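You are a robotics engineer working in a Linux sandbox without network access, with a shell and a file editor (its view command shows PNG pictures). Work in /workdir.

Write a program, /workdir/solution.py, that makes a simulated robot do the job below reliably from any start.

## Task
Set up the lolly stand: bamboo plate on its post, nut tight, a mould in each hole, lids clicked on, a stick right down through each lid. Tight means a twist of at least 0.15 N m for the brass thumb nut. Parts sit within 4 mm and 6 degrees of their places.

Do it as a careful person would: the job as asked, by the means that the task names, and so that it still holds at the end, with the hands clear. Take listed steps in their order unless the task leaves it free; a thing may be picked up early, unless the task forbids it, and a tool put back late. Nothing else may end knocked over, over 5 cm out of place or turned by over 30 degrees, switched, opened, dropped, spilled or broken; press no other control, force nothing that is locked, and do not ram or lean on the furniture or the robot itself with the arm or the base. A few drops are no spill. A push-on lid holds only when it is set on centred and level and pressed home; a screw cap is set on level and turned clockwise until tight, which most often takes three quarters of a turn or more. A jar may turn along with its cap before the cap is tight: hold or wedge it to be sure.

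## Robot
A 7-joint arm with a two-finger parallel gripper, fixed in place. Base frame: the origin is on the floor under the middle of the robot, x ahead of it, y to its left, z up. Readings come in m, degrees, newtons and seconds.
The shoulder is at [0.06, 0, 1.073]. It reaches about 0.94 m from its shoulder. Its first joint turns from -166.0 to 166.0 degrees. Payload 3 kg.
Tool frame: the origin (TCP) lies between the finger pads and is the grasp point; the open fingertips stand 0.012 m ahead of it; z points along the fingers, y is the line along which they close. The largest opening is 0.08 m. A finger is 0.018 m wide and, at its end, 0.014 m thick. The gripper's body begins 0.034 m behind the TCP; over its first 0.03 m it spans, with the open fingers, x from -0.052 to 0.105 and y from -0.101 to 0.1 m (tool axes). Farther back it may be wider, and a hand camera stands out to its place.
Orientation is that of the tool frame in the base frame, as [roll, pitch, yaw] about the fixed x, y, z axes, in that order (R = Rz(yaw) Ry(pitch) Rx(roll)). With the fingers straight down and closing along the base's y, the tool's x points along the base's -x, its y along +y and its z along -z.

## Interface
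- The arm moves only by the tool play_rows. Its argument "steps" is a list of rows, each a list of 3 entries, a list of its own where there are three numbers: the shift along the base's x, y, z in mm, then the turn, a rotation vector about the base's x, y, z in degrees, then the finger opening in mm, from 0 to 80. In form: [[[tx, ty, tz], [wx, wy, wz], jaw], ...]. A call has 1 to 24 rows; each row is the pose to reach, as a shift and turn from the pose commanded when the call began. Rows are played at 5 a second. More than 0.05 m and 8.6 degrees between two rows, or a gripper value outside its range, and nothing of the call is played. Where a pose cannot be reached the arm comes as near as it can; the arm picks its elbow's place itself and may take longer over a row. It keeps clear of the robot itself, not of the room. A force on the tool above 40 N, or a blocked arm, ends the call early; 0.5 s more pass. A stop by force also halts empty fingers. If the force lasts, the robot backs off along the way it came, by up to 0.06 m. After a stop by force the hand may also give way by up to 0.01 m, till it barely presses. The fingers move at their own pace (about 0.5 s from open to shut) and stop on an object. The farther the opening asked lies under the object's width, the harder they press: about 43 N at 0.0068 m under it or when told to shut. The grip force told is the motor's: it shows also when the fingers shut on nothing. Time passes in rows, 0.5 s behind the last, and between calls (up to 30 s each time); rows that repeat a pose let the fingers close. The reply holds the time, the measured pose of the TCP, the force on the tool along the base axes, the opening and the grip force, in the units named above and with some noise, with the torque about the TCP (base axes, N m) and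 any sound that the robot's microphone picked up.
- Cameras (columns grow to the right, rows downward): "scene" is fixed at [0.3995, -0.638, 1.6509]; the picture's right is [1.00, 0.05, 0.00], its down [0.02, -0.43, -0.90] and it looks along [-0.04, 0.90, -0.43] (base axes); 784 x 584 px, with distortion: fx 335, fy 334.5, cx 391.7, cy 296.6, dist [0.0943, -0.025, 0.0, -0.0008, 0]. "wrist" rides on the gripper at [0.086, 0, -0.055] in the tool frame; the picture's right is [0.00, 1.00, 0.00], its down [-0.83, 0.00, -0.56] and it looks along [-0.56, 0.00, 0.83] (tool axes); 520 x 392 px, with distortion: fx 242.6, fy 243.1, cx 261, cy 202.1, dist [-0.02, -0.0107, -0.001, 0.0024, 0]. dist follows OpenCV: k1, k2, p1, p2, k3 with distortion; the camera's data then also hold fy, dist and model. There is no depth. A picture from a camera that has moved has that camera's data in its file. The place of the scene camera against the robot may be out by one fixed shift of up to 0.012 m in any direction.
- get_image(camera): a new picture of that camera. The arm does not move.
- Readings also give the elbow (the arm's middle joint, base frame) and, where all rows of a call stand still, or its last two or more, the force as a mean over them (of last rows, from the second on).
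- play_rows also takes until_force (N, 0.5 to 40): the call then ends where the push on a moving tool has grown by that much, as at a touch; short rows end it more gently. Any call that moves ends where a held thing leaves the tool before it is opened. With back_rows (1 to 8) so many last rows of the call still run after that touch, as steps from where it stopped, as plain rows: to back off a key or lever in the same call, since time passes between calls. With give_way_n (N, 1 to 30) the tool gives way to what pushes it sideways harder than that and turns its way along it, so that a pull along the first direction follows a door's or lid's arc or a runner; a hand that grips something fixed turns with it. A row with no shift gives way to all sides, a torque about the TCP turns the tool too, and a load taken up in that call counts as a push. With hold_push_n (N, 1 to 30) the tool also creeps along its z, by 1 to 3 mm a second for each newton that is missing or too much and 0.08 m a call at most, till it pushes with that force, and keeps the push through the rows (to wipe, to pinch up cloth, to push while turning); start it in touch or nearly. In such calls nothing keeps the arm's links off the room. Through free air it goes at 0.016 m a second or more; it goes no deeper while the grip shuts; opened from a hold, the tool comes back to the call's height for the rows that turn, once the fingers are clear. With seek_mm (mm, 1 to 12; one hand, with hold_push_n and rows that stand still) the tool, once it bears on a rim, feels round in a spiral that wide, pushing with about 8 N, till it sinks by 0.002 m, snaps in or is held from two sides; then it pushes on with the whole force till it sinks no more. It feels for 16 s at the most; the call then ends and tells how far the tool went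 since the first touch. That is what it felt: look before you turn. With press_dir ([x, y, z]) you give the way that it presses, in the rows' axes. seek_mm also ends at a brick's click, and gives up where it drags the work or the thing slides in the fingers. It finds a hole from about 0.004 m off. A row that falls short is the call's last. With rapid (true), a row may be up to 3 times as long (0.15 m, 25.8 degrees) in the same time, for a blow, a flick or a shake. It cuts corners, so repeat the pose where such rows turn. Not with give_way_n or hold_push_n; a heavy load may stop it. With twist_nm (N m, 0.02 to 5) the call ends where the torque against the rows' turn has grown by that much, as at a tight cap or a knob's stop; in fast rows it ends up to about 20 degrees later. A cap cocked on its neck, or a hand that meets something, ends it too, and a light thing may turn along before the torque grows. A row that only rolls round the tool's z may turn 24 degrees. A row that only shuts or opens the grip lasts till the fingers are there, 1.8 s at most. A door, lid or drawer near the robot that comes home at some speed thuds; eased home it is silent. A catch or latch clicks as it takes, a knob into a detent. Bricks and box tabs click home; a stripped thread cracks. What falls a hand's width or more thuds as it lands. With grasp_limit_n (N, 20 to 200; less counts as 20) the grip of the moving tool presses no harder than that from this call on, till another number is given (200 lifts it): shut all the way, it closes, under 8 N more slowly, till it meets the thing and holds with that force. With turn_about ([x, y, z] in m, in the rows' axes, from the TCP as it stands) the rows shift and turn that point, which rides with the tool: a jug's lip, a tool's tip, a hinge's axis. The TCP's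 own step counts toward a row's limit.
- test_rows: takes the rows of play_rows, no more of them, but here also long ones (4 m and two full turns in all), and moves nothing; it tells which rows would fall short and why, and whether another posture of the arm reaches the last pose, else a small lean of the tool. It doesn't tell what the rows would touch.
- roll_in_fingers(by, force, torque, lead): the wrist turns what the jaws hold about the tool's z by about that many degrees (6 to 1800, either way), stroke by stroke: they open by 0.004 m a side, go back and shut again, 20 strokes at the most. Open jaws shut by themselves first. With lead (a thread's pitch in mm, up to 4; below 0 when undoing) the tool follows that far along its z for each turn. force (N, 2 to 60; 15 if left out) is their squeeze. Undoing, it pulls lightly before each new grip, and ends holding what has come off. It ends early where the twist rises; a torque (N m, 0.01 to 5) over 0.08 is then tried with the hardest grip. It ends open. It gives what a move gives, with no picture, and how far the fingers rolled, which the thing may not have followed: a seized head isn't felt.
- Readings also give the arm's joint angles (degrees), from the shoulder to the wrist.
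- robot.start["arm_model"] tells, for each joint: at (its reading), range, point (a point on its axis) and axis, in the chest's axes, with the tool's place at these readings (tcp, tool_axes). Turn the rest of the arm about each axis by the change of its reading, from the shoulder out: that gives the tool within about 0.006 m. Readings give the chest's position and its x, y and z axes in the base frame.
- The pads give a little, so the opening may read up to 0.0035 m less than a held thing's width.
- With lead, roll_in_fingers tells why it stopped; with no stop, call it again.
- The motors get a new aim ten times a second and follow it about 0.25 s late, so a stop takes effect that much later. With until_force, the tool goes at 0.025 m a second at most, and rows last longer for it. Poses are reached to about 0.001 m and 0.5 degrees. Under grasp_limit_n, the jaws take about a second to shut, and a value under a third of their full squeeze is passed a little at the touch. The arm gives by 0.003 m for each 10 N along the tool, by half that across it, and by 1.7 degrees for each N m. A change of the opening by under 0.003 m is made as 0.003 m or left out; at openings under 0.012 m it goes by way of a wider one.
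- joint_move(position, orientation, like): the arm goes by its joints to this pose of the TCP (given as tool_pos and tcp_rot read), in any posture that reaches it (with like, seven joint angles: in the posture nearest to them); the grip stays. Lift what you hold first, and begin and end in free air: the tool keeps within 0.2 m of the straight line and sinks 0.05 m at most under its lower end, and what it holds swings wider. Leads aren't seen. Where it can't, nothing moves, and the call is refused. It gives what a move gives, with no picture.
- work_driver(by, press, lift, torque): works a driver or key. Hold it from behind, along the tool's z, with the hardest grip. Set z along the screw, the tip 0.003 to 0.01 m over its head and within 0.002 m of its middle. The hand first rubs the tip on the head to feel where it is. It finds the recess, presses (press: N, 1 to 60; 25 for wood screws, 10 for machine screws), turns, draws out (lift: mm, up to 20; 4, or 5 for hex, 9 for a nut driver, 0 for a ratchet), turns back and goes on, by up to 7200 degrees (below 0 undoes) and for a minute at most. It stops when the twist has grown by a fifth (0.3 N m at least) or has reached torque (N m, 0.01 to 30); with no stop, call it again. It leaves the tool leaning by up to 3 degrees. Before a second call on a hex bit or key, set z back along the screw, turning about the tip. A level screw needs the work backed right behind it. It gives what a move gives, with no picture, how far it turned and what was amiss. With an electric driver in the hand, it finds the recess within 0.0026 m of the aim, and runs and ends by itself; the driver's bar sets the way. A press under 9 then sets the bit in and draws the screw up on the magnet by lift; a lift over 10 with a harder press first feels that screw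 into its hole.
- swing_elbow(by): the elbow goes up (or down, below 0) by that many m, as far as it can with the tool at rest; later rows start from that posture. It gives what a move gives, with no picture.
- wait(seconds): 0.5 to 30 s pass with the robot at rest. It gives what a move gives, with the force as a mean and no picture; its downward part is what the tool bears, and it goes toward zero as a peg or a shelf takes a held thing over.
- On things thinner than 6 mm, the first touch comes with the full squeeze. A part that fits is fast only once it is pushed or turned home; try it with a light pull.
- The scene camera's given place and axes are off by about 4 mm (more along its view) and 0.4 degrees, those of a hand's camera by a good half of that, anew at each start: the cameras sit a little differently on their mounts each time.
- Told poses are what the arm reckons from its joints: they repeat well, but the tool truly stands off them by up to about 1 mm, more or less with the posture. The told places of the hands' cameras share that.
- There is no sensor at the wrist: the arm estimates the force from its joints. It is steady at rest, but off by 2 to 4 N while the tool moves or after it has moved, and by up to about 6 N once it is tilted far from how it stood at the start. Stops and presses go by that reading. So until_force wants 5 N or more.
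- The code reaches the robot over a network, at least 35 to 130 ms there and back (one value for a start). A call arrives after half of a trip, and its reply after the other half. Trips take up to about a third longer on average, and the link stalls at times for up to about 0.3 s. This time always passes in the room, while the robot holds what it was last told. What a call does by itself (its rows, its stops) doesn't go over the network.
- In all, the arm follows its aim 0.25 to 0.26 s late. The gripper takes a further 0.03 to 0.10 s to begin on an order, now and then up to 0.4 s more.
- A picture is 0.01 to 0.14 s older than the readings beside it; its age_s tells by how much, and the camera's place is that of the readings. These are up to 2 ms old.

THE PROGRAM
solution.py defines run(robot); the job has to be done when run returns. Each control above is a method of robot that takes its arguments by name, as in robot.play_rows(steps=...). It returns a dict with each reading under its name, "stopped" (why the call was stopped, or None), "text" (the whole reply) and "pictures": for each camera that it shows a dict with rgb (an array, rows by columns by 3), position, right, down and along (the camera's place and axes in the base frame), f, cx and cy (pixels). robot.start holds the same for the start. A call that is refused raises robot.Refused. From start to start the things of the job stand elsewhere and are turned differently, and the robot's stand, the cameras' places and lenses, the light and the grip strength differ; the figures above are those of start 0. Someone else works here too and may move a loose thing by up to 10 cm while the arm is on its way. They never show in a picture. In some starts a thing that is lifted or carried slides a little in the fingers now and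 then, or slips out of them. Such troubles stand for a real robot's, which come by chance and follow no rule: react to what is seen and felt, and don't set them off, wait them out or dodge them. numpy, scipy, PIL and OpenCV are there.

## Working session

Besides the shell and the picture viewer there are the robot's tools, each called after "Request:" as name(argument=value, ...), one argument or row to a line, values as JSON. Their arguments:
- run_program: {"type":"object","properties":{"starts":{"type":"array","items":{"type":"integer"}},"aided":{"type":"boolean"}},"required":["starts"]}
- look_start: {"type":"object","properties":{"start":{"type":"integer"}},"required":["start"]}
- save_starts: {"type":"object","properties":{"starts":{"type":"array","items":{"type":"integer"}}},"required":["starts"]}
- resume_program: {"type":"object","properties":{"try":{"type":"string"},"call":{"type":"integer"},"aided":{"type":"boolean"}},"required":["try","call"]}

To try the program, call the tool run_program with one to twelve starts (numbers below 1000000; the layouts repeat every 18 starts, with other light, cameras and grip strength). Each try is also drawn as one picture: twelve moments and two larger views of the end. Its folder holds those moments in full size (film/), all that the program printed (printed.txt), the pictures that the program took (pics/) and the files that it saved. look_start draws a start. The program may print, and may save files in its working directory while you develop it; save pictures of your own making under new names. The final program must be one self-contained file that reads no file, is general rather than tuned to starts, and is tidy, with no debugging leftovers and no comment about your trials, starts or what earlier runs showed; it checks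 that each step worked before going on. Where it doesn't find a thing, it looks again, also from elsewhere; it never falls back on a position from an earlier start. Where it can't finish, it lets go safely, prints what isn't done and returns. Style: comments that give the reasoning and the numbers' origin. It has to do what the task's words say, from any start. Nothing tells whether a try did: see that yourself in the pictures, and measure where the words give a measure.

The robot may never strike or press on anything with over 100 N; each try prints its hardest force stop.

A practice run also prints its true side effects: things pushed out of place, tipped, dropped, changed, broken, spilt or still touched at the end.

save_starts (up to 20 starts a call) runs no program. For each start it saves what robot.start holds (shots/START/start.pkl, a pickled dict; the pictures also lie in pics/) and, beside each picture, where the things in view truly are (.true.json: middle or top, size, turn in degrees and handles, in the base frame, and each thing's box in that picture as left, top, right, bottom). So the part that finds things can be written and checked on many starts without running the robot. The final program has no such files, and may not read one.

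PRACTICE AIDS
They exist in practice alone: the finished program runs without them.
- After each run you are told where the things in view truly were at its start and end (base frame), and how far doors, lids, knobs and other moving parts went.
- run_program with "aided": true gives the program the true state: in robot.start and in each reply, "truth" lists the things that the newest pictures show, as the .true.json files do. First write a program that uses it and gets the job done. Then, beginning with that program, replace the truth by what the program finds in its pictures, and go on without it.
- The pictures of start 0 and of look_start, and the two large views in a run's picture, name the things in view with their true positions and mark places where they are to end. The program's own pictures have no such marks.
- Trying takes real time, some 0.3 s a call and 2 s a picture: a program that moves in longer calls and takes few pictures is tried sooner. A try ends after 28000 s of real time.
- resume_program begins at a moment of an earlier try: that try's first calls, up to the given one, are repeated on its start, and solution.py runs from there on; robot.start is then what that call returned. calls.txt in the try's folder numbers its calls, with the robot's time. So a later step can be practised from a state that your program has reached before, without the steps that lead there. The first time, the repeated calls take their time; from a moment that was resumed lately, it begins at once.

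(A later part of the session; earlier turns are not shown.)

```bash
cd /workdir && ls && wc -l src/* && cat src/a_base.py src/b_arm.py
```

```text
build.py
cal0.npy
dev.py
ds.py
lg.sh
ls_starts.py
m.py
meas.py
meas2.py
mech.py
mont.py
o0.txt
o1.txt
pics
rep.sh
runs
shots
show.py
slides.py
solution.py
src
start0
starts.txt
t1.py
t10.py
t11.py
t12.py
t13.py
t14.py
t15.py
t2.py
t3.py
t4.py
t5.py
t6.py
t7.py
t8.py
t9.py
v
  134 src/a_base.py
  206 src/b_arm.py
   99 src/c_view.py
   97 src/d_things.py
  149 src/e_fit.py
  199 src/f_find.py
   68 src/g_bench.py
   86 src/g_plan.py
  176 src/h_hand.py
  318 src/h_job.py
   70 src/x_log.py
   13 src/x_nut.py
   15 src/x_reach.py
   18 src/x_survey.py
  130 src/x_truthjob.py
 1778 total
"""Sets up the lolly stand: plate, nut, four moulds, four lids, four sticks.

All measuring is done with the wrist camera, whose mounting is first calibrated on the
plate. Every part goes through the same cycle: look, plan a grasp that also suits the
placing, look again from close by, grip, measure the part in the hand, measure its place,
lower it by feel, and check the result. A cycle that fails begins again with a fresh look.

Lengths are in metres and angles in degrees unless a name says otherwise.
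"""
from contextlib import suppress
from dataclasses import dataclass, replace
from functools import cached_property, lru_cache
from itertools import product, takewhile

import cv2
import numpy as np
from scipy import ndimage
from scipy.spatial.transform import Rotation

# ---------------------------------------------------------------------------- the kit
# Measured sizes of the parts. A part's frame has its origin in the middle of its foot,
# z up its axis and x along its length (plate, stand), slot (lid) or width (stick).
WORKTOP = 0.900                          # standard height of a kitchen worktop
BASE = (0.244, 0.072, 0.010)             # the stand's dark foot
POST_WIDTH, SHOULDER, STUD_TOP = 0.022, 0.046, 0.067
PLATE = (0.240, 0.054, 0.008)
HOLES, HOLE_RADIUS = (-0.093, -0.042, 0.042, 0.093), 0.0182
NUT_RADIUS, NUT_HEIGHT = 0.0135, 0.015
PITCH, THREAD = 0.001, 0.006             # M6, and the length over which the nut runs on it
MOULD_RADIUS, MOULD_HEIGHT, MOULD_FLOOR = 0.0175, 0.078, 0.004
LID_RADIUS, LID_HEIGHT, LID_OVERLAP = 0.021, 0.022, 0.008
STICK = (0.010, 0.003, 0.125)
RACK, RACK_FLOOR, RACK_SLOTS = (0.139, 0.027, 0.027), 0.004, (-0.054, -0.018, 0.018, 0.054)
GLASS_RADIUS, GLASS_HEIGHT = 0.036, 0.109                # a tumbler, to be kept clear of

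# Height of each part's foot over the stand's foot, once it is home.
SEAT = {"plate": SHOULDER, "nut": SHOULDER + PLATE[2], "mould": BASE[2],
        "lid": BASE[2] + MOULD_HEIGHT - LID_OVERLAP, "stick": BASE[2] + MOULD_FLOOR}
GRIP_WIDTH = {"plate": PLATE[1], "nut": 2 * NUT_RADIUS, "mould": 2 * MOULD_RADIUS,
              "lid": 2 * LID_RADIUS, "stick": STICK[1]}
UP = np.array([0.0, 0.0, 1.0])


class Setback(Exception):
    """A step did not work; it may be tried again after a fresh look."""


# ---------------------------------------------------------------------------- geometry
def turn(vector):
    """Rotation matrix of a rotation vector in degrees."""
    return cv2.Rodrigues(np.radians(np.asarray(vector, float)))[0]


def turn_vector(matrix):
    return Rotation.from_matrix(matrix).as_rotvec(degrees=True)


def turn_between(a, b):
    """The least rotation that takes the unit vector a to b."""
    axis = np.cross(a, b)
    return turn(unit(axis) * np.degrees(np.arctan2(np.linalg.norm(axis), np.dot(a, b))))


def unit(v):
    return v / np.maximum(np.linalg.norm(v, axis=-1, keepdims=True), 1e-12)


def wrap(angle, period=360.0):
    return (angle + period / 2) % period - period / 2


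def bearing(v):
    return np.degrees(np.arctan2(v[1], v[0]))


def apart(a, b):
    """Distance of two points as seen from above."""
    return np.hypot(a[0] - b[0], a[1] - b[1])


@dataclass(eq=False)
class Pose:
    p: np.ndarray
    R: np.ndarray

    def __matmul__(self, other):
        return Pose(self.p + self.R @ other.p, self.R @ other.R)

    def __call__(self, points):
        return np.asarray(points) @ self.R.T + self.p

    def inverse(self):
        return Pose(-self.R.T @ self.p, self.R.T)

    def shifted(self, by):
        return Pose(self.p + by, self.R)

    def raised(self, by):
        return self.shifted(by * UP)

    @property
    def yaw(self):
        return bearing(self.R[:, 0])

    @property
    def lean(self):
        return np.degrees(np.arccos(np.clip(self.R[2, 2], -1, 1)))


def upright(x=0.0, y=0.0, z=0.0, yaw=0.0):
    return Pose(np.array([x, y, z], float), turn([0, 0, yaw]))


def hand_axes(heading, tilt=0.0):
    """Fingers down, the camera facing along heading; a positive tilt raises the camera."""
    return turn([0, 0, heading]) @ turn([0, 180 + tilt, 0])


def circle(radius, z, count=36):
    a = np.arange(count) * 2 * np.pi / count
    return np.c_[radius * np.cos(a), radius * np.sin(a), np.full(count, z)]


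def box(x, y, z, step=np.inf):
    """Points on a box with these ranges, at most step apart (its corners by default)."""
    axes = [np.linspace(lo, hi, 2 + int(abs(hi - lo) / step)) for lo, hi in (x, y, z)]
    points = np.stack(np.meshgrid(*axes), -1).reshape(-1, 3)
    return points[((points == points.min(0)) | (points == points.max(0))).any(1)]


def slab(size):
    return box((-size[0] / 2, size[0] / 2), (-size[1] / 2, size[1] / 2), (0, size[2]))


# ---------------------------------------------------------------------------- the arm
class Arm:
    """Absolute moves on top of play_rows, whose rows count from the commanded pose."""

    ROW_SHIFT, ROW_TURN, ROW_ROLL = 0.045, 8.0, 22.0        # a little inside the row limits
    MAX_ROWS = 22               # so a call turns by under 180 degrees, where vectors wrap
    REACH_MARGIN = 0.008        # at full stretch the elbow may lock the wrong way

    def __init__(self, robot):
        self.robot = robot
        self.reading = robot.start
        self.aim = self.pose
        self.jaw = min(0.08, self.opening)
        self.sounds = ""
        model = robot.start["arm_model"]
        points, tcp = np.array(model["point"]), np.array(model["tcp"])
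        self.shoulder = points[1] + robot.start["chest position"]
        self.stretch = sum(np.linalg.norm(points[3] - points[i]) for i in (1, 5))
        self.hand_length = np.dot(tcp - points[5], model["axis"][6])
        self.wrist_offset = np.linalg.norm(np.cross(tcp - points[5], model["axis"][6]))
        self.roll_range = model["range"][6]

    @property
    def pose(self):
        axes = Rotation.from_euler("xyz", self.reading["tcp_rot"], degrees=True).as_matrix()
        return Pose(np.array(self.reading["tool_pos"]), axes)

    @property
    def opening(self):
        return self.reading["opening"]

    def note(self, reading, aim):
        """Takes in the reply to a move towards aim. Returns why it stopped early, or None."""
        self.reading = reading
        self.aim = self.pose if reading["stopped"] else aim
        self.sounds += "".join(s for s in reading["text"].splitlines() if s.startswith("heard"))
        return reading["stopped"]

    def wrist(self, pose):
        """The wrist's centre: it lies beside the tool's axis, on the shoulder's side."""
        z = pose.R[:, 2]
        behind = pose.p - self.hand_length * z
        out = behind - self.shoulder
        return behind - self.wrist_offset * unit(out - z * np.dot(out, z))

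    def spare_reach(self, pose):
        return self.stretch - np.linalg.norm(self.wrist(pose) - self.shoulder)

    def split(self, pose):
        """A pose's heading, wound the way the last joint allows, and its lean as a vector.

        With the fingers down that joint reads the bearing of the tool less its heading.
        """
        lean = turn_between(-UP, pose.R[:, 2])
        heading = bearing(-(lean.T @ pose.R)[:, 0])
        middle = bearing(pose.p - self.shoulder) - np.mean(self.roll_range)
        return middle + wrap(heading - middle), turn([0, 0, -heading]) @ turn_vector(lean)

    def spare_roll(self, pose):
        """How far the last joint would stand from its nearer limit."""
        inward = pose.R.T @ (self.wrist(pose) - pose.p)
        low, high = self.roll_range
        return (high - low) / 2 - abs(wrap(-bearing(inward) - (low + high) / 2))

    def reaches(self, pose):
        return self.spare_reach(pose) > self.REACH_MARGIN and self.spare_roll(pose) > 12

    def drawn_in(self, pose):
        """The pose, moved level towards the shoulder till the arm can stretch to it."""
        while self.spare_reach(pose) < self.REACH_MARGIN / 2:
            pose = pose.shifted(0.001 * unit((self.shoulder - pose.p) * [1, 1, 0]))
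        return pose

    def between(self, start, end, step):
        """Rows on the straight line from start to end, turning the way the wrist can."""
        (h0, lean0), (h1, lean1) = self.split(start), self.split(end)
        angle = np.hypot(h1 - h0, np.linalg.norm(lean1 - lean0))
        count = 1 + int(max(np.linalg.norm(end.p - start.p) / step, angle / self.ROW_TURN))
        while True:
            poses = [Pose(start.p + t * (end.p - start.p),
                          turn([0, 0, h0 + t * (h1 - h0)]) @ turn(lean0 + t * (lean1 - lean0))
                          @ hand_axes(0)) for t in np.linspace(0, 1, count + 1)]
            if all(np.linalg.norm(turn_vector(b.R @ a.R.T)) <= self.ROW_TURN
                   for a, b in zip(poses, poses[1:])):
                return poses[1:]
            count += 1

    def rows(self, poses):
        return [[(1000 * (q.p - self.aim.p)).tolist(), turn_vector(q.R @ self.aim.R.T).tolist(),
                 1000 * self.jaw] for q in poses]

    def play(self, poses, **options):
        """Plays poses as rows. Returns why the arm stopped early, or None."""
        for first in range(0, len(poses), self.MAX_ROWS):
            part = poses[first:first + self.MAX_ROWS]
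            stopped = self.note(self.robot.play_rows(steps=self.rows(part), **options), part[-1])
            if stopped:
                return stopped
            if not options and np.linalg.norm(self.pose.p - self.aim.p) > 0.006:
                self.aim = self.pose        # a row fell short, and that ended the call
                raise Setback("the arm fell short of its aim")
        return None

    def move(self, *stations, step=ROW_SHIFT):
        """Moves through free air and makes sure that the tool arrived."""
        for _ in range(3):
            poses = []
            for start, end in zip((self.aim,) + stations, stations):
                poses += self.between(start, end, step) + [end]     # a repeat keeps corners sharp
            stopped = self.play([self.drawn_in(pose) for pose in poses])
            if stopped:
                raise Setback(f"a move ended early ({stopped})")
            miss = self.pose.p - self.aim.p
            if np.linalg.norm(miss) < 0.0015:
                self.aim = self.aim.shifted(0.3 * miss)     # keeps small errors from adding up
                return
            self.aim, stations = self.pose, stations[-1:]
        raise Setback("the arm does not settle on its aim")

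    def roll(self, angle, step=ROW_ROLL, **options):
        """Turns the tool clockwise about its own axis. Returns why it stopped early, or None."""
        count = int(np.ceil(abs(angle) / step))
        for first in range(0, count, self.MAX_ROWS):
            turns = np.outer(1 + np.arange(min(count - first, self.MAX_ROWS)),
                             self.aim.R[:, 2] * angle / count)
            rows = [[[0, 0, 0], vector.tolist(), 1000 * self.jaw] for vector in turns]
            stopped = self.note(self.robot.play_rows(steps=rows, **options),
                                Pose(self.aim.p, turn(turns[-1]) @ self.aim.R))
            if stopped:
                return stopped
        return None

    def untwist(self):
        """With the upper arm upright, joints one and three can wind up against each other."""
        angles, pose = list(self.reading["joint angles"]), self.pose
        if abs(angles[2]) > 50:
            angles[0], angles[2], angles[4] = bearing(pose.p - self.shoulder), 0, 0
            angles[6] = angles[0] - self.split(pose)[0]
            with suppress(self.robot.Refused):
                self.note(self.robot.joint_move(
                    position=self.reading["tool_pos"], orientation=self.reading["tcp_rot"],
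                    like=[float(angle) for angle in angles]), pose)

    def feel(self, end, force=6.0, step=0.003):
        """Moves straight to end, or till the push has grown by force. True at a touch."""
        start = self.aim
        stopped = self.play(self.between(start, end, step), until_force=force)
        if stopped:
            # After a touch the commanded pose lies on the line, as far as the tool got.
            way = unit(end.p - start.p)
            self.aim = Pose(start.p + way * np.dot(self.pose.p - start.p, way), end.R)
        return bool(stopped)

    def set_jaw(self, opening):
        self.jaw = float(np.clip(opening, 0, 0.08))
        self.play([self.aim] * 3)       # the fingers may begin up to 0.5 s late


# ---------------------------------------------------------------------------- clearance
@dataclass(eq=False)
class Block:
    """An upright obstacle: a rectangle of these half sizes, grown by radius, up to top."""
    pose: Pose
    top: float
    radius: float = 0.0
    half: tuple = (0.0, 0.0)

    def distance(self, points):
        flat = np.abs((points - self.pose.p) @ self.pose.R[:, :2]) - self.half
        side = np.linalg.norm(np.maximum(flat, 0), axis=1) - self.radius
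        over = points[:, 2] - self.top
        return np.where((side > 0) & (over > 0), np.hypot(side, over), np.maximum(side, over))


def finger(opening, side, step=np.inf):
    """A finger in the tool frame: 14 mm thick at its end, twice that at its root."""
    points = box((-0.0095, 0.0095), (0, 0.014), (-0.034, 0.012), step)
    points[:, 1] = side * (opening / 2 + points[:, 1] * (1 + (0.012 - points[:, 2]) / 0.046))
    return points


@lru_cache(maxsize=None)
def hand_points(opening):
    """The hand's surface in the tool frame, after its data sheet and its look."""
    return np.vstack([
        finger(opening, 1, 0.006), finger(opening, -1, 0.006),
        box((-0.023, 0.023), (-0.102, 0.102), (-0.060, -0.034), 0.010),     # body, lower part
        box((-0.033, 0.033), (-0.104, 0.104), (-0.130, -0.060), 0.016),     # body, upper part
        box((0.033, 0.112), (-0.020, 0.020), (-0.095, -0.044), 0.012),      # camera and strut
        box((-0.055, -0.033), (-0.030, 0.030), (-0.100, -0.048), 0.012),    # box at the back
        box((-0.050, 0.050), (-0.080, 0.080), (-0.260, -0.130), 0.030)])    # last link


WRIST_POINTS = 0.07 * unit(box((-1, 1), (-1, 1), (-1, 1), 0.6))     # a ball round its centre


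def clearance(points, blocks):
    """Least distance of the points from the blocks; what is over 0.03 m is all the same."""
    least = 0.03
    for block in blocks:
        low = points[points[:, 2] < block.top + max(least, 0)]
        if len(low):
            least = min(least, block.distance(low).min())
    return least
```

```bash
cd /workdir && cat src/c_view.py src/d_things.py src/e_fit.py
```

```text
# ---------------------------------------------------------------------------- pictures
# Colour differences that are zero on grey, so that shadows and steel leave no edge in them,
# each with the slope per pixel below which an edge counts as grain.
TINTS = {
    "straw": (lambda r, g, b: np.maximum(np.minimum(1.3 * g - 0.3 * r, r) - b, 0), 0.010),
    "brown": (lambda r, g, b: np.maximum(r - b, 0), 0.012),
    "brass": (lambda r, g, b: np.minimum(g, r) - 1.5 * b, 0.015),
    "teal": (lambda r, g, b: np.maximum(g - r, 0), 0.010),
    "dark": (lambda r, g, b: 1 - (r + g + b) / 3, 0.012),
}


def sample(image, pixels, how=cv2.INTER_LINEAR):
    """The image's values at these places; zero outside of it."""
    places = pixels.reshape(-1, pixels.shape[-2], 2).astype(np.float32)
    return cv2.remap(image, places, None, how).reshape(pixels.shape[:-1] + image.shape[2:])


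def slopes(image, blur):
    smooth = cv2.GaussianBlur(image, (0, 0), blur)
    return np.dstack([cv2.Scharr(smooth, -1, 1, 0), cv2.Scharr(smooth, -1, 0, 1)]) / 32


class Eye:
    """The wrist camera's true place against the told one; all its pictures share it."""
    mount = upright()


class View:
    """One wrist picture with the hand's pose, its opening and what it holds."""

    def __init__(self, eye, picture, hand, opening, held=None):
        self.eye, self.hand, self.opening, self.held = eye, hand, opening, held
        self.rgb = self.balanced(np.asarray(picture["rgb"], np.float32))
        axes = np.c_[picture["right"], picture["down"], picture["along"]]
        self.told = Pose(np.array(picture["position"]), Rotation.from_matrix(axes).as_matrix())
        self.focal = np.array([picture["f"], picture.get("fy", picture["f"])])
        self.centre = np.array([picture["cx"], picture["cy"]])
        self.distortion = np.array(picture.get("dist", np.zeros(5)), float)
        self.tints, self.edges = {}, {}

    @staticmethod
    def balanced(rgb):
        """Makes the pale worktop grey; a well exposed one (level 190) then has the value 1."""
        pixels = cv2.blur(rgb, (5, 5))[::4, ::4].reshape(-1, 3)
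        low, high = pixels.min(1), pixels.max(1)
        pale = pixels[(low > 0.68 * high) & (high < 250)
                      & (low >= min(110, np.percentile(low, 80)))]
        white = np.median(pale, axis=0) if len(pale) else np.ones(3, np.float32)
        return rgb * (white.mean() / white / 190)

    def tint(self, name):
        if name not in self.tints:
            self.tints[name] = TINTS[name][0](*np.moveaxis(self.rgb, 2, 0))
        return self.tints[name]

    def slope(self, name):
        if name not in self.edges:
            self.edges[name] = slopes(self.tint(name), 0.7)
        return self.edges[name]

    @property
    def camera(self):
        return self.told @ self.eye.mount

    def project(self, points):
        camera = self.camera
        local = (points - camera.p) @ camera.R
        x, y = np.moveaxis(local[..., :2] / np.maximum(local[..., 2:], 0.005), -1, 0)
        # The lens formula folds back far outside the picture, so it is frozen there.
        u, v = np.clip(x, -1.3, 1.3), np.clip(y, -1.3, 1.3)
        k1, k2, p1, p2, k3 = self.distortion
        r = u * u + v * v
        scale = 1 + r * (k1 + r * (k2 + r * k3))
        return self.centre + self.focal * np.stack(
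            [x * scale + 2 * p1 * u * v + p2 * (r + 2 * u * u),
             y * scale + 2 * p2 * u * v + p1 * (r + 2 * v * v)], -1)

    def masked(self, mask, bodies):
        """The mask without the convex bodies and a margin of three pixels round them."""
        mask = mask.copy()
        for body in bodies:
            cv2.fillConvexPoly(mask, cv2.convexHull(np.int32(self.project(body).round())), 0)
        return cv2.erode(mask, np.ones((7, 7)), borderType=cv2.BORDER_CONSTANT, borderValue=0)

    @cached_property
    def past_hand(self):
        """One where the hand is not in the way. Its body may show in the lowest tenth."""
        mask = np.ones(self.rgb.shape[:2], np.float32)
        mask[int(0.9 * len(mask)):] = 0
        return self.masked(mask, [self.hand(finger(self.opening, side)) for side in (1, -1)])

    @cached_property
    def past_load(self):
        """One where neither the hand nor what it holds is in the way."""
        if self.held is None:
            return self.past_hand
        pose = self.hand @ self.held.pose
        return self.masked(self.past_hand, [pose(c.points) for c in self.held.shape.solids])
# ---------------------------------------------------------------------------- the things
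@dataclass(eq=False)
class Contour:
    """A convex outline. Inside there is more of the tint (sign 1), less (-1) or either (0).

    It is that of a "solid", of a flat "mark", or the upper edge of an "outer" or "inner"
    wall, which is sharp only where the wall faces away from the camera.
    """
    points: np.ndarray
    tint: str
    sign: int = 1
    role: str = "solid"


@dataclass(eq=False)
class Shape:
    contours: list
    height: float
    blocks: list            # (top, radius, half sizes) of the room it takes when upright
    count: int = 1

    @property
    def solids(self):
        return [c for c in self.contours if c.role in ("solid", "outer")]

    @cached_property
    def points(self):
        return np.vstack([c.points for c in self.contours])


def lathed(*profile):
    return np.vstack([circle(radius, z) for radius, z in profile])


def face(length, width, z):
    return np.array([[x * length / 2, y * width / 2, z] for x in (-1, 1) for y in (-1, 1)])


def block_of(size):
    return size[2], 0.0, (size[0] / 2, size[1] / 2)


# The outlines are those that the camera sees, with the parts' rounded edges taken off.
SHAPES = {
    "stand": Shape([Contour(np.vstack([face(*BASE[:2], z) for z in (0.003, 0.0087)]), "dark")],
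                   STUD_TOP, [block_of(BASE), block_of((POST_WIDTH, POST_WIDTH, SHOULDER)),
                              (STUD_TOP, 0.006)]),
    "plate": Shape([Contour(face(*PLATE), "straw", 1, "outer")]
                   + [Contour(circle(HOLE_RADIUS, PLATE[2]) + [x, 0, 0], "straw", -1, "inner")
                      for x in HOLES], PLATE[2], [block_of(PLATE)]),
    "nut": Shape([Contour(lathed((0.008, 0), (0.013, 0.004), (0.013, 0.014),
                                 (0.012, NUT_HEIGHT)), "brass"),
                  Contour(circle(0.0033, NUT_HEIGHT), "dark", 1, "mark")],
                 NUT_HEIGHT, [(NUT_HEIGHT, NUT_RADIUS)]),
    "mould": Shape([Contour(lathed((0.0103, 0), (0.0137, 0.008), (0.0172, 0.025),
                                   (0.0174, 0.0774)), "dark", 0),
                    Contour(circle(0.0153, 0.0785), "dark", 1, "mark")],
                   MOULD_HEIGHT, [(MOULD_HEIGHT, MOULD_RADIUS)], 4),
    "lid": Shape([Contour(lathed((0.0203, 0), (0.0203, 0.012)), "teal"),
                  Contour(lathed((0.010, 0.012), (0.0096, LID_HEIGHT)), "teal"),
                  Contour(face(0.0146, 0.0074, 0.0225), "dark", 0, "mark")],
                 LID_HEIGHT, [(0.013, LID_RADIUS), (LID_HEIGHT, 0.010)], 4),
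    "stick": Shape([Contour(np.vstack([face(width, STICK[1], z) for width, z in (
        (0.005, 0), (STICK[0], 0.004), (STICK[0], STICK[2] - 0.004), (0.005, STICK[2]))]),
        "straw")], STICK[2], [block_of(STICK)], 4),
    "rack": Shape([Contour(slab(RACK), "brown")], RACK[2], [block_of(RACK)]),
    "glass": Shape([Contour(circle(GLASS_RADIUS, GLASS_HEIGHT), "dark", 0, "mark")],
                   GLASS_HEIGHT, [(GLASS_HEIGHT, GLASS_RADIUS)], 4),      # all likely ones count
}


@dataclass(eq=False)
class Thing:
    kind: str
    pose: Pose
    support: float = 0.0        # the share of its outline that was last found in the pictures

    @property
    def shape(self):
        return SHAPES[self.kind]

    @property
    def middle(self):
        return self.pose(UP * self.shape.height / 2)

    @property
    def fallen(self):
        return self.pose.lean > 6

    @property
    def blocks(self):
        if not self.fallen:
            return [Block(self.pose, self.pose.p[2] + top, *size) for top, *size in self.shape.blocks]
        # A thing that leans or lies is covered by a row of posts along its axis.
        radius = np.linalg.norm(self.shape.points[:, :2], axis=1).max()
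        spine = self.pose(np.outer(np.linspace(0, self.shape.height, 12), UP))
        return [Block(upright(*p), p[2] + radius, radius) for p in spine]
# ---------------------------------------------------------------------------- measuring
def polygon_points(flat, points, spacing, most=120):
    """Evenly spaced points on the hull of flat, as blends of points, with their way along it."""
    order = cv2.convexHull(np.float32(flat), returnPoints=False).ravel()
    after = np.roll(order, -1)
    lengths = np.linalg.norm(flat[after] - flat[order], axis=1)
    ends = np.cumsum(lengths)
    count = int(np.clip(ends[-1] / spacing, 8, most))
    at = (np.arange(count) + 0.5) * ends[-1] / count
    side = np.searchsorted(ends, at)
    way = points[after[side]] - points[order[side]]
    left = (ends[side] - at) / np.maximum(lengths[side], 1e-9)
    return points[after[side]] - left[:, None] * way, unit(way)


def agreement(slope, normals, contour):
    """From 1, for a clear edge of the contour's kind across these normals, down to -1."""
    power = (slope ** 2).sum(-1)
    along = (slope * normals).sum(-1)
    total = power + TINTS[contour.tint][1] ** 2
    if contour.sign:
        return -contour.sign * (along / np.sqrt(total)) ** 3
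    return (2 * along ** 2 - power) / total


class Trace:
    """The visible points of one contour of a thing in one view."""

    def __init__(self, view, thing, contour, blocks, mask):
        self.view, self.contour = view, contour
        pose = thing.pose
        points, way = polygon_points(view.project(pose(contour.points)), contour.points, 2.5)
        world = pose(points)
        pixels = view.project(world)
        along = unit(view.project(pose(points + 1e-4 * way)) - pixels)
        normals = np.c_[along[:, 1], -along[:, 0]]
        sight = unit(view.camera.p - world)
        seen = sample(mask, pixels) > 0.99
        if contour.role == "solid":
            for other in thing.shape.solids:
                if other is not contour:
                    hull = cv2.convexHull(np.float32(view.project(pose(other.points))))
                    seen &= [cv2.pointPolygonTest(hull, tuple(p), True) < -0.5 for p in pixels]
        else:
            seen &= sight @ pose.R[:, 2] > 0.2
            facing = (np.cross(pose.R[:, 2], way @ pose.R.T) * sight).sum(1)
            seen &= {"mark": True, "outer": facing < 0.02, "inner": facing > -0.02}[contour.role]
        rays = world[:, None] + sight[:, None] * np.arange(0.004, 0.16, 0.004)[:, None]
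        for block in blocks:
            if block.top > world[:, 2].min() + 0.002 and apart(block.pose.p, pose.p) < 0.25:
                inside = block.distance(rays.reshape(-1, 3)) < 0.0015
                seen &= ~inside.reshape(len(rays), -1).any(1) | (world[:, 2] > block.top - 0.002)
        self.points, self.pixels, self.normals = points[seen], pixels[seen], normals[seen]

    def slopes_at(self, offsets):
        places = self.pixels + offsets[:, None, None] * self.normals
        return sample(self.view.slope(self.contour.tint), places, cv2.INTER_CUBIC)

    def score(self, shifts):
        """How well the picture agrees with the trace, shifted as a whole by each of these."""
        slope = sample(self.view.slope(self.contour.tint), self.pixels + shifts[:, None])
        return agreement(slope, self.normals, self.contour).sum(1)

    def confirmed(self):
        near = self.slopes_at(np.array([-0.7, 0.0, 0.7]))
        return agreement(near, self.normals, self.contour).max(0) > 0.6

    def edges(self, reach):
        """The clearest edge within reach pixels of each point: its place and its weight."""
        offsets = np.arange(-reach - 1, reach + 1.1, 0.5)
        slope = self.slopes_at(offsets)
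        rise = (slope * self.normals).sum(-1)
        rise = -self.contour.sign * rise if self.contour.sign else np.abs(rise)
        peak = (rise[2:-2] >= rise[1:-3]) & (rise[2:-2] > rise[3:-1])
        near = np.exp(-(offsets[2:-2, None] / reach) ** 2)
        best = 2 + np.argmax(peak * near * np.maximum(rise[2:-2], 0), axis=0)
        each = np.arange(len(best))
        before, top, after = (rise[best + k, each] for k in (-2, 0, 2))
        vertex = np.clip((after - before) / np.maximum(4 * top - 2 * (before + after), 1e-6), -1, 1)
        weight = agreement(slope[best, each], self.normals, self.contour) * peak[best - 2, each]
        return self.pixels + (offsets[best] + vertex)[:, None] * self.normals, np.maximum(weight, 0)


def traces_of(thing, view, blocks=(), in_hand=False):
    mask = view.past_hand if in_hand else view.past_load
    found = [Trace(view, thing, contour, blocks, mask) for contour in thing.shape.contours]
    return [trace for trace in found if len(trace.points)]


def freedom(shift, spin=(0, 0, 0), axes=np.eye(3)):
    """The motions that a fit may use, one a row: as far as expected along and about the axes."""
    rows = np.diag(np.r_[shift, spin]) @ np.kron(np.eye(2), axes.T)
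    return rows[rows.any(1)]


def moved(pose, motion, pivot):
    spin = turn(motion[3:])
    return Pose(pivot + motion[:3] + spin @ (pose.p - pivot), spin @ pose.R)


def least_misfit(misfit, weights, start, tolerance):
    """Gauss-Newton with Cauchy weights. The unknowns are in units of what was expected."""
    q = start
    for _ in range(3):
        now = misfit(q)
        change = np.array([(misfit(q + 0.01 * step) - now) / 0.01 for step in np.eye(len(q))])
        weighted = change * weights / (1 + (now / tolerance) ** 2)
        q = q - np.linalg.solve(weighted @ change.T + np.eye(len(q)), weighted @ now + q)
    return q


def fit(thing, views, motions, blocks=(), search=10, in_hand=False, eye=None):
    """The thing, moved till its outlines lie on the edges in the pictures.

    It may be up to search pixels off at first. With eye, the camera's mounting is fitted too.
    """
    mounting = freedom([0.003, 0.003, 0.006], [0.3] * 3) if eye else np.zeros((0, 6))
    mount = eye.mount if eye else None

    def placed(q):
        if eye:
            eye.mount = moved(mount, q[len(motions):] @ mounting, mount.p)
        return Thing(thing.kind, moved(thing.pose, q[:len(motions)] @ motions, thing.middle))

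    def misfit(q):
        pose = placed(q).pose
        return np.concatenate([((t.view.project(pose(t.points)) - pixels) * t.normals).sum(1)
                               for t, pixels, _ in matches])

    q = np.zeros(len(motions) + len(mounting))
    shifts = np.mgrid[-search:search + 1, -search:search + 1].reshape(2, -1).T
    for reach in (None, 4.0, 2.5, 1.5):
        matches = []
        for view in views:
            traces = traces_of(placed(q), view, blocks, in_hand)
            if reach:
                matches += [(t, *t.edges(reach)) for t in traces]
            elif traces:
                near = 1 - 0.15 * np.linalg.norm(shifts, axis=1) / max(search, 1)
                best = shifts[np.argmax(near * sum(t.score(shifts) for t in traces))]
                matches += [(t, t.pixels + best, np.ones(len(t.pixels))) for t in traces]
        if not matches:
            return Thing(thing.kind, thing.pose)
        q = least_misfit(misfit, np.concatenate([m[2] for m in matches]), q, (reach or 12) / 3)
    result = placed(q)
    hits = [hit for view in views for t in traces_of(result, view, blocks, in_hand)
            for hit in t.confirmed()]
    result.support = sum(hits) / (len(hits) + 10)       # a few points prove nothing
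    return result
```

```bash
cd /workdir && cat src/f_find.py src/g_bench.py src/g_plan.py
```

```text
# ---------------------------------------------------------------------------- finding
ON_WORKTOP = freedom([0.004, 0.004, 0], [0, 0, 4])
FOUND = 0.5         # least support of a thing that is there: half of its outline


@dataclass(eq=False)
class Rest:
    """A way in which a thing rests on the worktop, and how it is searched for."""
    kind: str
    level: float            # height at which its outline is seen
    cell: float             # grid of the search
    yaws: range = range(1)
    outlines: int = 1       # so many of its contours lie at that level
    pitch: float = 0.0
    foot: float = 0.0       # height of its origin
    tint: str = ""          # one that stands out from clutter better than that of its outline

    def pose(self, x, y, yaw):
        return upright(x, y, WORKTOP + self.foot, yaw) @ Pose(np.zeros(3), turn([0, self.pitch, 0]))


STANDING = {rest.kind: rest for rest in (
    Rest("stand", 0.006, 0.003, range(0, 180, 3)),
    Rest("plate", 0.006, 0.003, range(0, 180, 3), outlines=5),
    Rest("rack", 0.020, 0.003, range(0, 180, 5)),
    Rest("nut", 0.010, 0.0015, tint="straw"),
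    Rest("lid", 0.007, 0.002),
    Rest("mould", MOULD_HEIGHT, 0.001, outlines=2),
    Rest("glass", GLASS_HEIGHT, 0.0012))}
FALLEN = [Rest("mould", MOULD_RADIUS, 0.002, range(0, 360, 10), pitch=90, foot=MOULD_RADIUS)]
ON_POST = Rest("plate", SEAT["nut"], 0.003, range(0, 180, 3), foot=SHOULDER)


class Chart:
    """A square grid over the worktop, onto which pictures are laid at a chosen height."""

    def __init__(self, centre, radius, cell):
        self.cell, self.size = cell, 8 * int(radius / cell / 4)
        self.corner = np.asarray(centre[:2]) - cell * self.size / 2

    def place(self, row, column):
        return self.corner + self.cell * np.stack([column, row], -1)

    def pixels(self, view, z):
        """Where each cell is in the picture; every eighth is projected, the rest blended."""
        coarse = self.place(*np.mgrid[3.5:self.size:8, 3.5:self.size:8])
        pixels = view.project(np.dstack([coarse, np.full(coarse.shape[:2], z)]))
        return cv2.resize(np.float32(np.clip(pixels, -9000, 9000)), (self.size, self.size))

    def edge_field(self, views, contour, z):
        """The edges' directions summed over the views, and how many views see each cell.

        Where the sign is free the angle is doubled, so that opposite slopes add up.
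        """
        field, seen = 0, 0
        for view in views:
            pixels = self.pixels(view, z)
            mask = cv2.erode(sample(view.past_load, pixels), np.ones((3, 3)))
            slope = slopes(sample(view.tint(contour.tint), pixels), 0.9).view(np.complex64)[..., 0]
            way = slope / np.sqrt(np.abs(slope) ** 2 + TINTS[contour.tint][1] ** 2)
            field, seen = field + mask * (way if contour.sign else way * way), seen + mask
        return field, seen

    def stencil(self, contour, axes):
        """What edge_field shows round a thing with these axes in the middle cell."""
        points = contour.points @ axes.T / self.cell * [1, 1, 0]
        points, way = polygon_points(points[:, :2], points, 0.5, 1000)
        normals = way[:, 1] - 1j * way[:, 0]
        half = 1 + int(np.abs(points).max())
        stencil = np.zeros((2 * half + 1,) * 2, np.complex64)
        np.add.at(stencil, tuple(np.int32(points[:, 1::-1].round()).T + half),
                  -contour.sign * normals if contour.sign else normals ** 2)
        return stencil / len(points)


def guesses(rest, views, centre, radius, count):
    """The poses at which the thing's outline matches best."""
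    def matched(image, stencil):
        return cv2.filter2D(image, -1, stencil, borderType=cv2.BORDER_CONSTANT)

    chart = Chart(centre, radius, rest.cell)
    contours = [replace(c, tint=rest.tint or c.tint)
                for c in SHAPES[rest.kind].contours[:rest.outlines]]
    fields = [chart.edge_field(views, c, WORKTOP + rest.level) for c in contours]
    best, best_yaw = np.zeros((2, chart.size, chart.size), np.float32)
    for yaw in rest.yaws:
        stencils = [chart.stencil(c, rest.pose(0, 0, yaw).R) for c in contours]
        score = sum(matched(field.real, s.real) + matched(field.imag, s.imag)
                    for (field, _), s in zip(fields, stencils))
        score /= matched(fields[0][1], np.abs(stencils[0])) + 1     # more views, more trust
        best_yaw[score > best] = yaw
        best = np.maximum(best, score)
    peaks = np.argwhere((best == ndimage.maximum_filter(best, int(0.03 / rest.cell))) & (best > 0))
    peaks = sorted(map(tuple, peaks), key=lambda peak: -best[peak])[:count]
    return [rest.pose(*chart.place(*peak), best_yaw[peak]) for peak in peaks]


def slot_found(lid, views):
    """The lid, turned about its axis till its slot lies on the one in the pictures."""
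    def score(turned):
        traces = [Trace(view, turned, slot, (), view.past_load) for view in views]
        return sum(trace.score(shifts).max() for trace in traces if len(trace.points))

    slot, shifts = lid.shape.contours[-1], np.mgrid[-1:2, -1:2].reshape(2, -1).T
    return max((replace(lid, pose=lid.pose @ upright(yaw=yaw)) for yaw in range(-90, 90, 10)),
               key=score)


def find(rest, views, centre, radius, blocks=()):
    """All that looks like a thing that rests in this way near centre."""
    things = [fit(Thing(rest.kind, pose), views, ON_WORKTOP, blocks, search=3)
              for pose in guesses(rest, views, centre, radius, 2 * SHAPES[rest.kind].count + 4)]
    return [slot_found(t, views) if t.kind == "lid" else t for t in things if t.support > FOUND]


def plausible(things, blocks):
    """The things that are well supported and not inside of something else."""
    return [t for t in things if t.support > FOUND and clearance(t.middle[None], blocks) > 0.003]


def surest(things, count=1):
    """So many of the things, the best supported first, and none of them twice."""
    kept = []
    for thing in sorted(things, key=lambda t: -t.support):
        room = max(0.008, 0.7 * GRIP_WIDTH.get(thing.kind, 0.1))
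        if all(np.linalg.norm(thing.middle - other.middle) > room for other in kept):
            kept.append(thing)
    return kept[:count]


def thin_wood(views, centre, radius):
    """The points in space at which every view shows something narrow and straw-coloured."""
    chart, points = Chart(centre, radius, 0.002), []
    ridges = [cv2.morphologyEx(cv2.GaussianBlur(view.tint("straw"), (0, 0), 1.0),
                               cv2.MORPH_TOPHAT, np.ones((15, 15))) for view in views]
    ridges = [np.clip(ridge / 0.04 - 1, 0, 1) for ridge in ridges]      # grain stays under 0.04
    for z in WORKTOP + np.arange(0.002, SEAT["stick"] + STICK[2], 0.003):
        votes, seen = 0, 0
        for view, ridge in zip(views, ridges):
            pixels = chart.pixels(view, z)
            mask = sample(view.past_load, pixels)
            votes, seen = votes + mask * sample(ridge, pixels), seen + mask
        places = chart.place(*np.nonzero((votes > 1.5) & (votes > 0.7 * seen)))
        points.append(np.c_[places, np.full(len(places), z)])
    return np.vstack(points)


def longest_line(points, random):
    """Which of the points lie on the stick-long line that they fill best (RANSAC)."""
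    best, filled = np.zeros(len(points), bool), 0
    for start in points[random.integers(len(points), size=300)]:
        offsets = points - start
        distance = np.linalg.norm(offsets, axis=1)
        partners = np.flatnonzero((distance > 0.04) & (distance < STICK[2]))
        if len(partners):
            partner = random.choice(partners)
            along = offsets @ unit(offsets[partner])
            near = ((distance ** 2 - along ** 2 < 0.004 ** 2)
                    & (np.abs(along - distance[partner] / 2) < STICK[2]))
            fill = np.minimum(np.unique(along[near] // 0.005, return_counts=True)[1], 8).sum()
            if fill > filled:
                best, filled = near, fill
    return best


def loosely(thing):
    """The motions by which a loose thing may be off its known pose."""
    if thing.kind != "stick":
        return ON_WORKTOP
    if thing.fallen:
        return freedom([0.003, 0.003, 0.005], [3, 3, 15], thing.pose.R)
    return freedom([0.003, 0.003, 0], [1, 1, 0])        # its slot keeps its height and yaw


def fit_stick(pose, views, blocks):
    stick = Thing("stick", pose)
    return fit(stick, views, loosely(stick), blocks, search=4)


def find_sticks(views, centre, radius, blocks=()):
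    """Sticks in any attitude. Their lower end may be hidden, so they hang from the upper."""
    points, random, found = thin_wood(views, centre, radius), np.random.default_rng(0), []
    for block in blocks:
        points = points[block.distance(points) > 0.001]
    for _ in range(8):
        line = points[longest_line(points, random)] if len(points) else points
        if len(line) < 20:
            break
        middle = line.mean(0)
        axis = np.linalg.svd(line - middle, full_matrices=False)[2][0]
        axis *= np.copysign(1, axis[2])
        foot = middle + axis * (((line - middle) @ axis).max() - STICK[2])
        stick = max((fit_stick(Pose(foot, turn_between(UP, axis) @ turn([0, 0, roll])),
                               views, blocks) for roll in range(0, 180, 30)),
                    key=lambda t: t.support)
        if stick.support > FOUND:
            found.append(stick)
        points = points[np.linalg.norm(np.cross(points - middle, axis), axis=1) > 0.009]
    return found
# ---------------------------------------------------------------------------- the bench
class Bench:
    """What is known to stand where."""

    RADIUS = 0.48           # the work area: what an arm covers from one place

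    def __init__(self):
        self.centre = None
        self.stand = None       # its pose; what is fitted moves along with it
        self.fitted = {}        # (kind, place along the stand): yaw on the stand
        self.loose = []         # everything else
        self.vacated = []       # places from which parts were taken, and which are thus free

    def seated(self, kind, x=0.0, yaw=None):
        yaw = self.fitted.get((kind, x), 0.0) if yaw is None else yaw
        return Thing(kind, self.stand @ upright(x, 0, SEAT.get(kind, 0.0), yaw))

    def all_loose(self, kind):
        return [thing for thing in self.loose if thing.kind == kind]

    def blocks(self, but=None):
        built = [self.seated(*key) for key in [("stand", 0.0), *self.fitted] if self.stand]
        return [block for thing in built + self.loose for block in thing.blocks
                if not (but and but.kind == thing.kind and apart(but.middle, thing.middle) < 0.008)]

    def locate_stand(self, views):
        """Finds the stand by its foot or, once that is covered, by the plate."""
        rest = ON_POST if self.fitted else STANDING["stand"]
        poses = guesses(rest, views, self.centre, self.RADIUS, 4)
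        poses += [self.seated(rest.kind).pose] if self.stand else []
        before, found = self.stand, []
        for pose in poses:
            self.stand = pose.raised(-rest.foot)
            thing = Thing(rest.kind, pose)
            found.append(fit(thing, views, ON_WORKTOP, self.blocks(but=thing), search=5))
        best = surest(found)[0]
        self.stand = best.pose.raised(-rest.foot) if best.support > FOUND else before
        return best.support > FOUND

    def standing(self, kind, known, views, blocks):
        """All that may be an upright thing of this kind, where such were before or elsewhere."""
        if kind == "stick":     # hard to see from straight above, so no support is demanded
            return [fit_stick(rack.pose @ upright(x, 0, RACK_FLOOR, 90), views, blocks)
                    for rack in self.all_loose("rack") for x in RACK_SLOTS]
        things = [fit(t, views, ON_WORKTOP, blocks, search=3) for t in known if not t.fallen]
        return plausible(things + find(STANDING[kind], views, self.centre, self.RADIUS, blocks),
                         blocks)

    def lying(self, kind, views, blocks):
        if kind == "stick":
            return plausible(find_sticks(views, self.centre, self.RADIUS, blocks), blocks)
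        return plausible([thing for rest in FALLEN if rest.kind == kind
                          for thing in find(rest, views, self.centre, self.RADIUS, blocks)], blocks)

    def update(self, views, held, needed):
        """Finds everything anew; parts of the needed kind also where they have fallen."""
        known, self.loose = self.loose, []
        stand_found = self.locate_stand(views)
        used = [kind for kind, _ in self.fitted] + ([held.kind] if held else [])
        for kind in ("plate", "rack", "lid", "nut", "mould", "stick", "glass"):
            wanted, blocks = SHAPES[kind].count - used.count(kind), self.blocks()
            if wanted:
                things = self.standing(kind, [t for t in known if t.kind == kind], views, blocks)
                if kind == needed and sum(t.support > 0.6 for t in surest(things, wanted)) < wanted:
                    things += self.lying(kind, views, blocks)
                self.loose += surest(things, wanted)
        if not stand_found:
            raise Setback("the stand is not to be seen")


# ---------------------------------------------------------------------------- planning
JAW_PLAY = 0.012            # the open fingers pass a part by 6 mm on each side
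TIP_GAP = 0.0018            # the fingertips keep this far over the worktop
# How far a part sinks, from where its foot passes the top of what takes it, to its seat.
DEPTH = {"plate": STUD_TOP - SEAT["plate"], "nut": STUD_TOP - SEAT["nut"],
         "mould": SEAT["nut"] - SEAT["mould"], "lid": LID_OVERLAP,
         "stick": SEAT["lid"] + LID_HEIGHT - SEAT["stick"]}


@dataclass(eq=False)
class Grasp:
    hand: Pose              # in the frame of the part
    width: float
    cost: float = 0.0


def over_worktop(hand, jaw):
    """The pose, raised if need be so that the fingertips keep off the worktop."""
    tips = hand(np.vstack([finger(jaw, side) for side in (1, -1)]))
    return hand.raised(max(0, WORKTOP + TIP_GAP - tips[:, 2].min()))


def grasps(thing):
    """The ways to hold a part; the fingers always close square to its axis."""
    headings, tilts = range(0, 360, 10), range(-20, 41, 10)
    places = [(0, 0, {"nut": 0.011, "lid": 0.010, "mould": MOULD_HEIGHT - 0.009,
                      "stick": STICK[2] - 0.008}.get(thing.kind))]
    if thing.kind == "plate":
        places = [(x, 0, PLATE[2]) for x in np.linspace(-0.06, 0.06, 9)]
    if thing.kind in ("plate", "stick") or thing.fallen:
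        headings = (0, 180)
    if thing.fallen:
        tilts = range(-90, 91, 10)
    for place, heading, tilt in product(places, headings, tilts):
        width = GRIP_WIDTH[thing.kind]
        hand = over_worktop(thing.pose @ Pose(np.array(place), hand_axes(heading, tilt)),
                            width + JAW_PLAY)
        # A tilted finger holds a low part by one corner only, so there tilt costs more.
        cost = abs(tilt) / (15 if thing.shape.height > 0.05 else 6) + abs(place[0]) / 0.03
        if hand.R[2, 2] < -0.5:
            yield Grasp(thing.pose.inverse() @ hand, width, cost)


def strain(arm, hand, jaw, lift, blocks):
    """What it costs to bring the hand straight down by lift to this pose; inf if it can't be."""
    if not (arm.reaches(hand) and arm.reaches(hand.raised(lift))):
        return np.inf
    points = np.vstack([hand(hand_points(jaw)), arm.wrist(hand) + WRIST_POINTS])
    gap = clearance(points, [block for block in blocks if apart(block.pose.p, hand.p) < 0.35])
    if gap < 0.001 or points[:, 2].min() < WORKTOP:
        return np.inf
    return ((max(0, 0.014 - gap) / 0.004) ** 2
            + (max(0, 0.040 - arm.spare_reach(hand.raised(lift + 0.04))) / 0.015) ** 2
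            + max(0, 35 - arm.spare_roll(hand)) / 15)


def best_target(arm, grasp, targets, lift, blocks, start):
    """Of the (cost, pose) pairs that a part may be put at, the easiest for a hand from start."""
    best = np.inf, None
    swings = [(cost + abs(arm.split(pose @ grasp.hand)[0] - arm.split(start)[0]) / 300, pose)
              for cost, pose in targets]
    for cost, pose in sorted(swings, key=lambda pair: pair[0]):
        if cost < best[0]:
            cost += strain(arm, pose @ grasp.hand, grasp.width + JAW_PLAY, lift, blocks)
            best = min(best, (cost, pose), key=lambda pair: pair[0])
    return best


def best_grasp(arm, thing, targets, lift, blocks, failed):
    """The cost and grasp by which the thing gets to one of the targets most easily."""
    picks, best = [], (np.inf, None)
    for grasp in grasps(thing):
        hand = thing.pose @ grasp.hand
        repeats = sum(np.linalg.norm(hand.p - q.p) < 0.01 and np.trace(hand.R @ q.R.T) > 2.9
                      for q in failed)
        picks.append((grasp.cost + 5 * repeats
                      + abs(arm.split(hand)[0] - arm.split(arm.aim)[0]) / 300
                      + strain(arm, hand, grasp.width + JAW_PLAY, 0.05, blocks), grasp))
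    for cost, grasp in sorted(picks, key=lambda pair: pair[0]):
        if cost >= best[0] - 0.5:       # nothing much better can follow
            break
        cost += best_target(arm, grasp, targets, lift, blocks, thing.pose @ grasp.hand)[0]
        best = min(best, (cost, grasp), key=lambda pair: pair[0])
    return best
```

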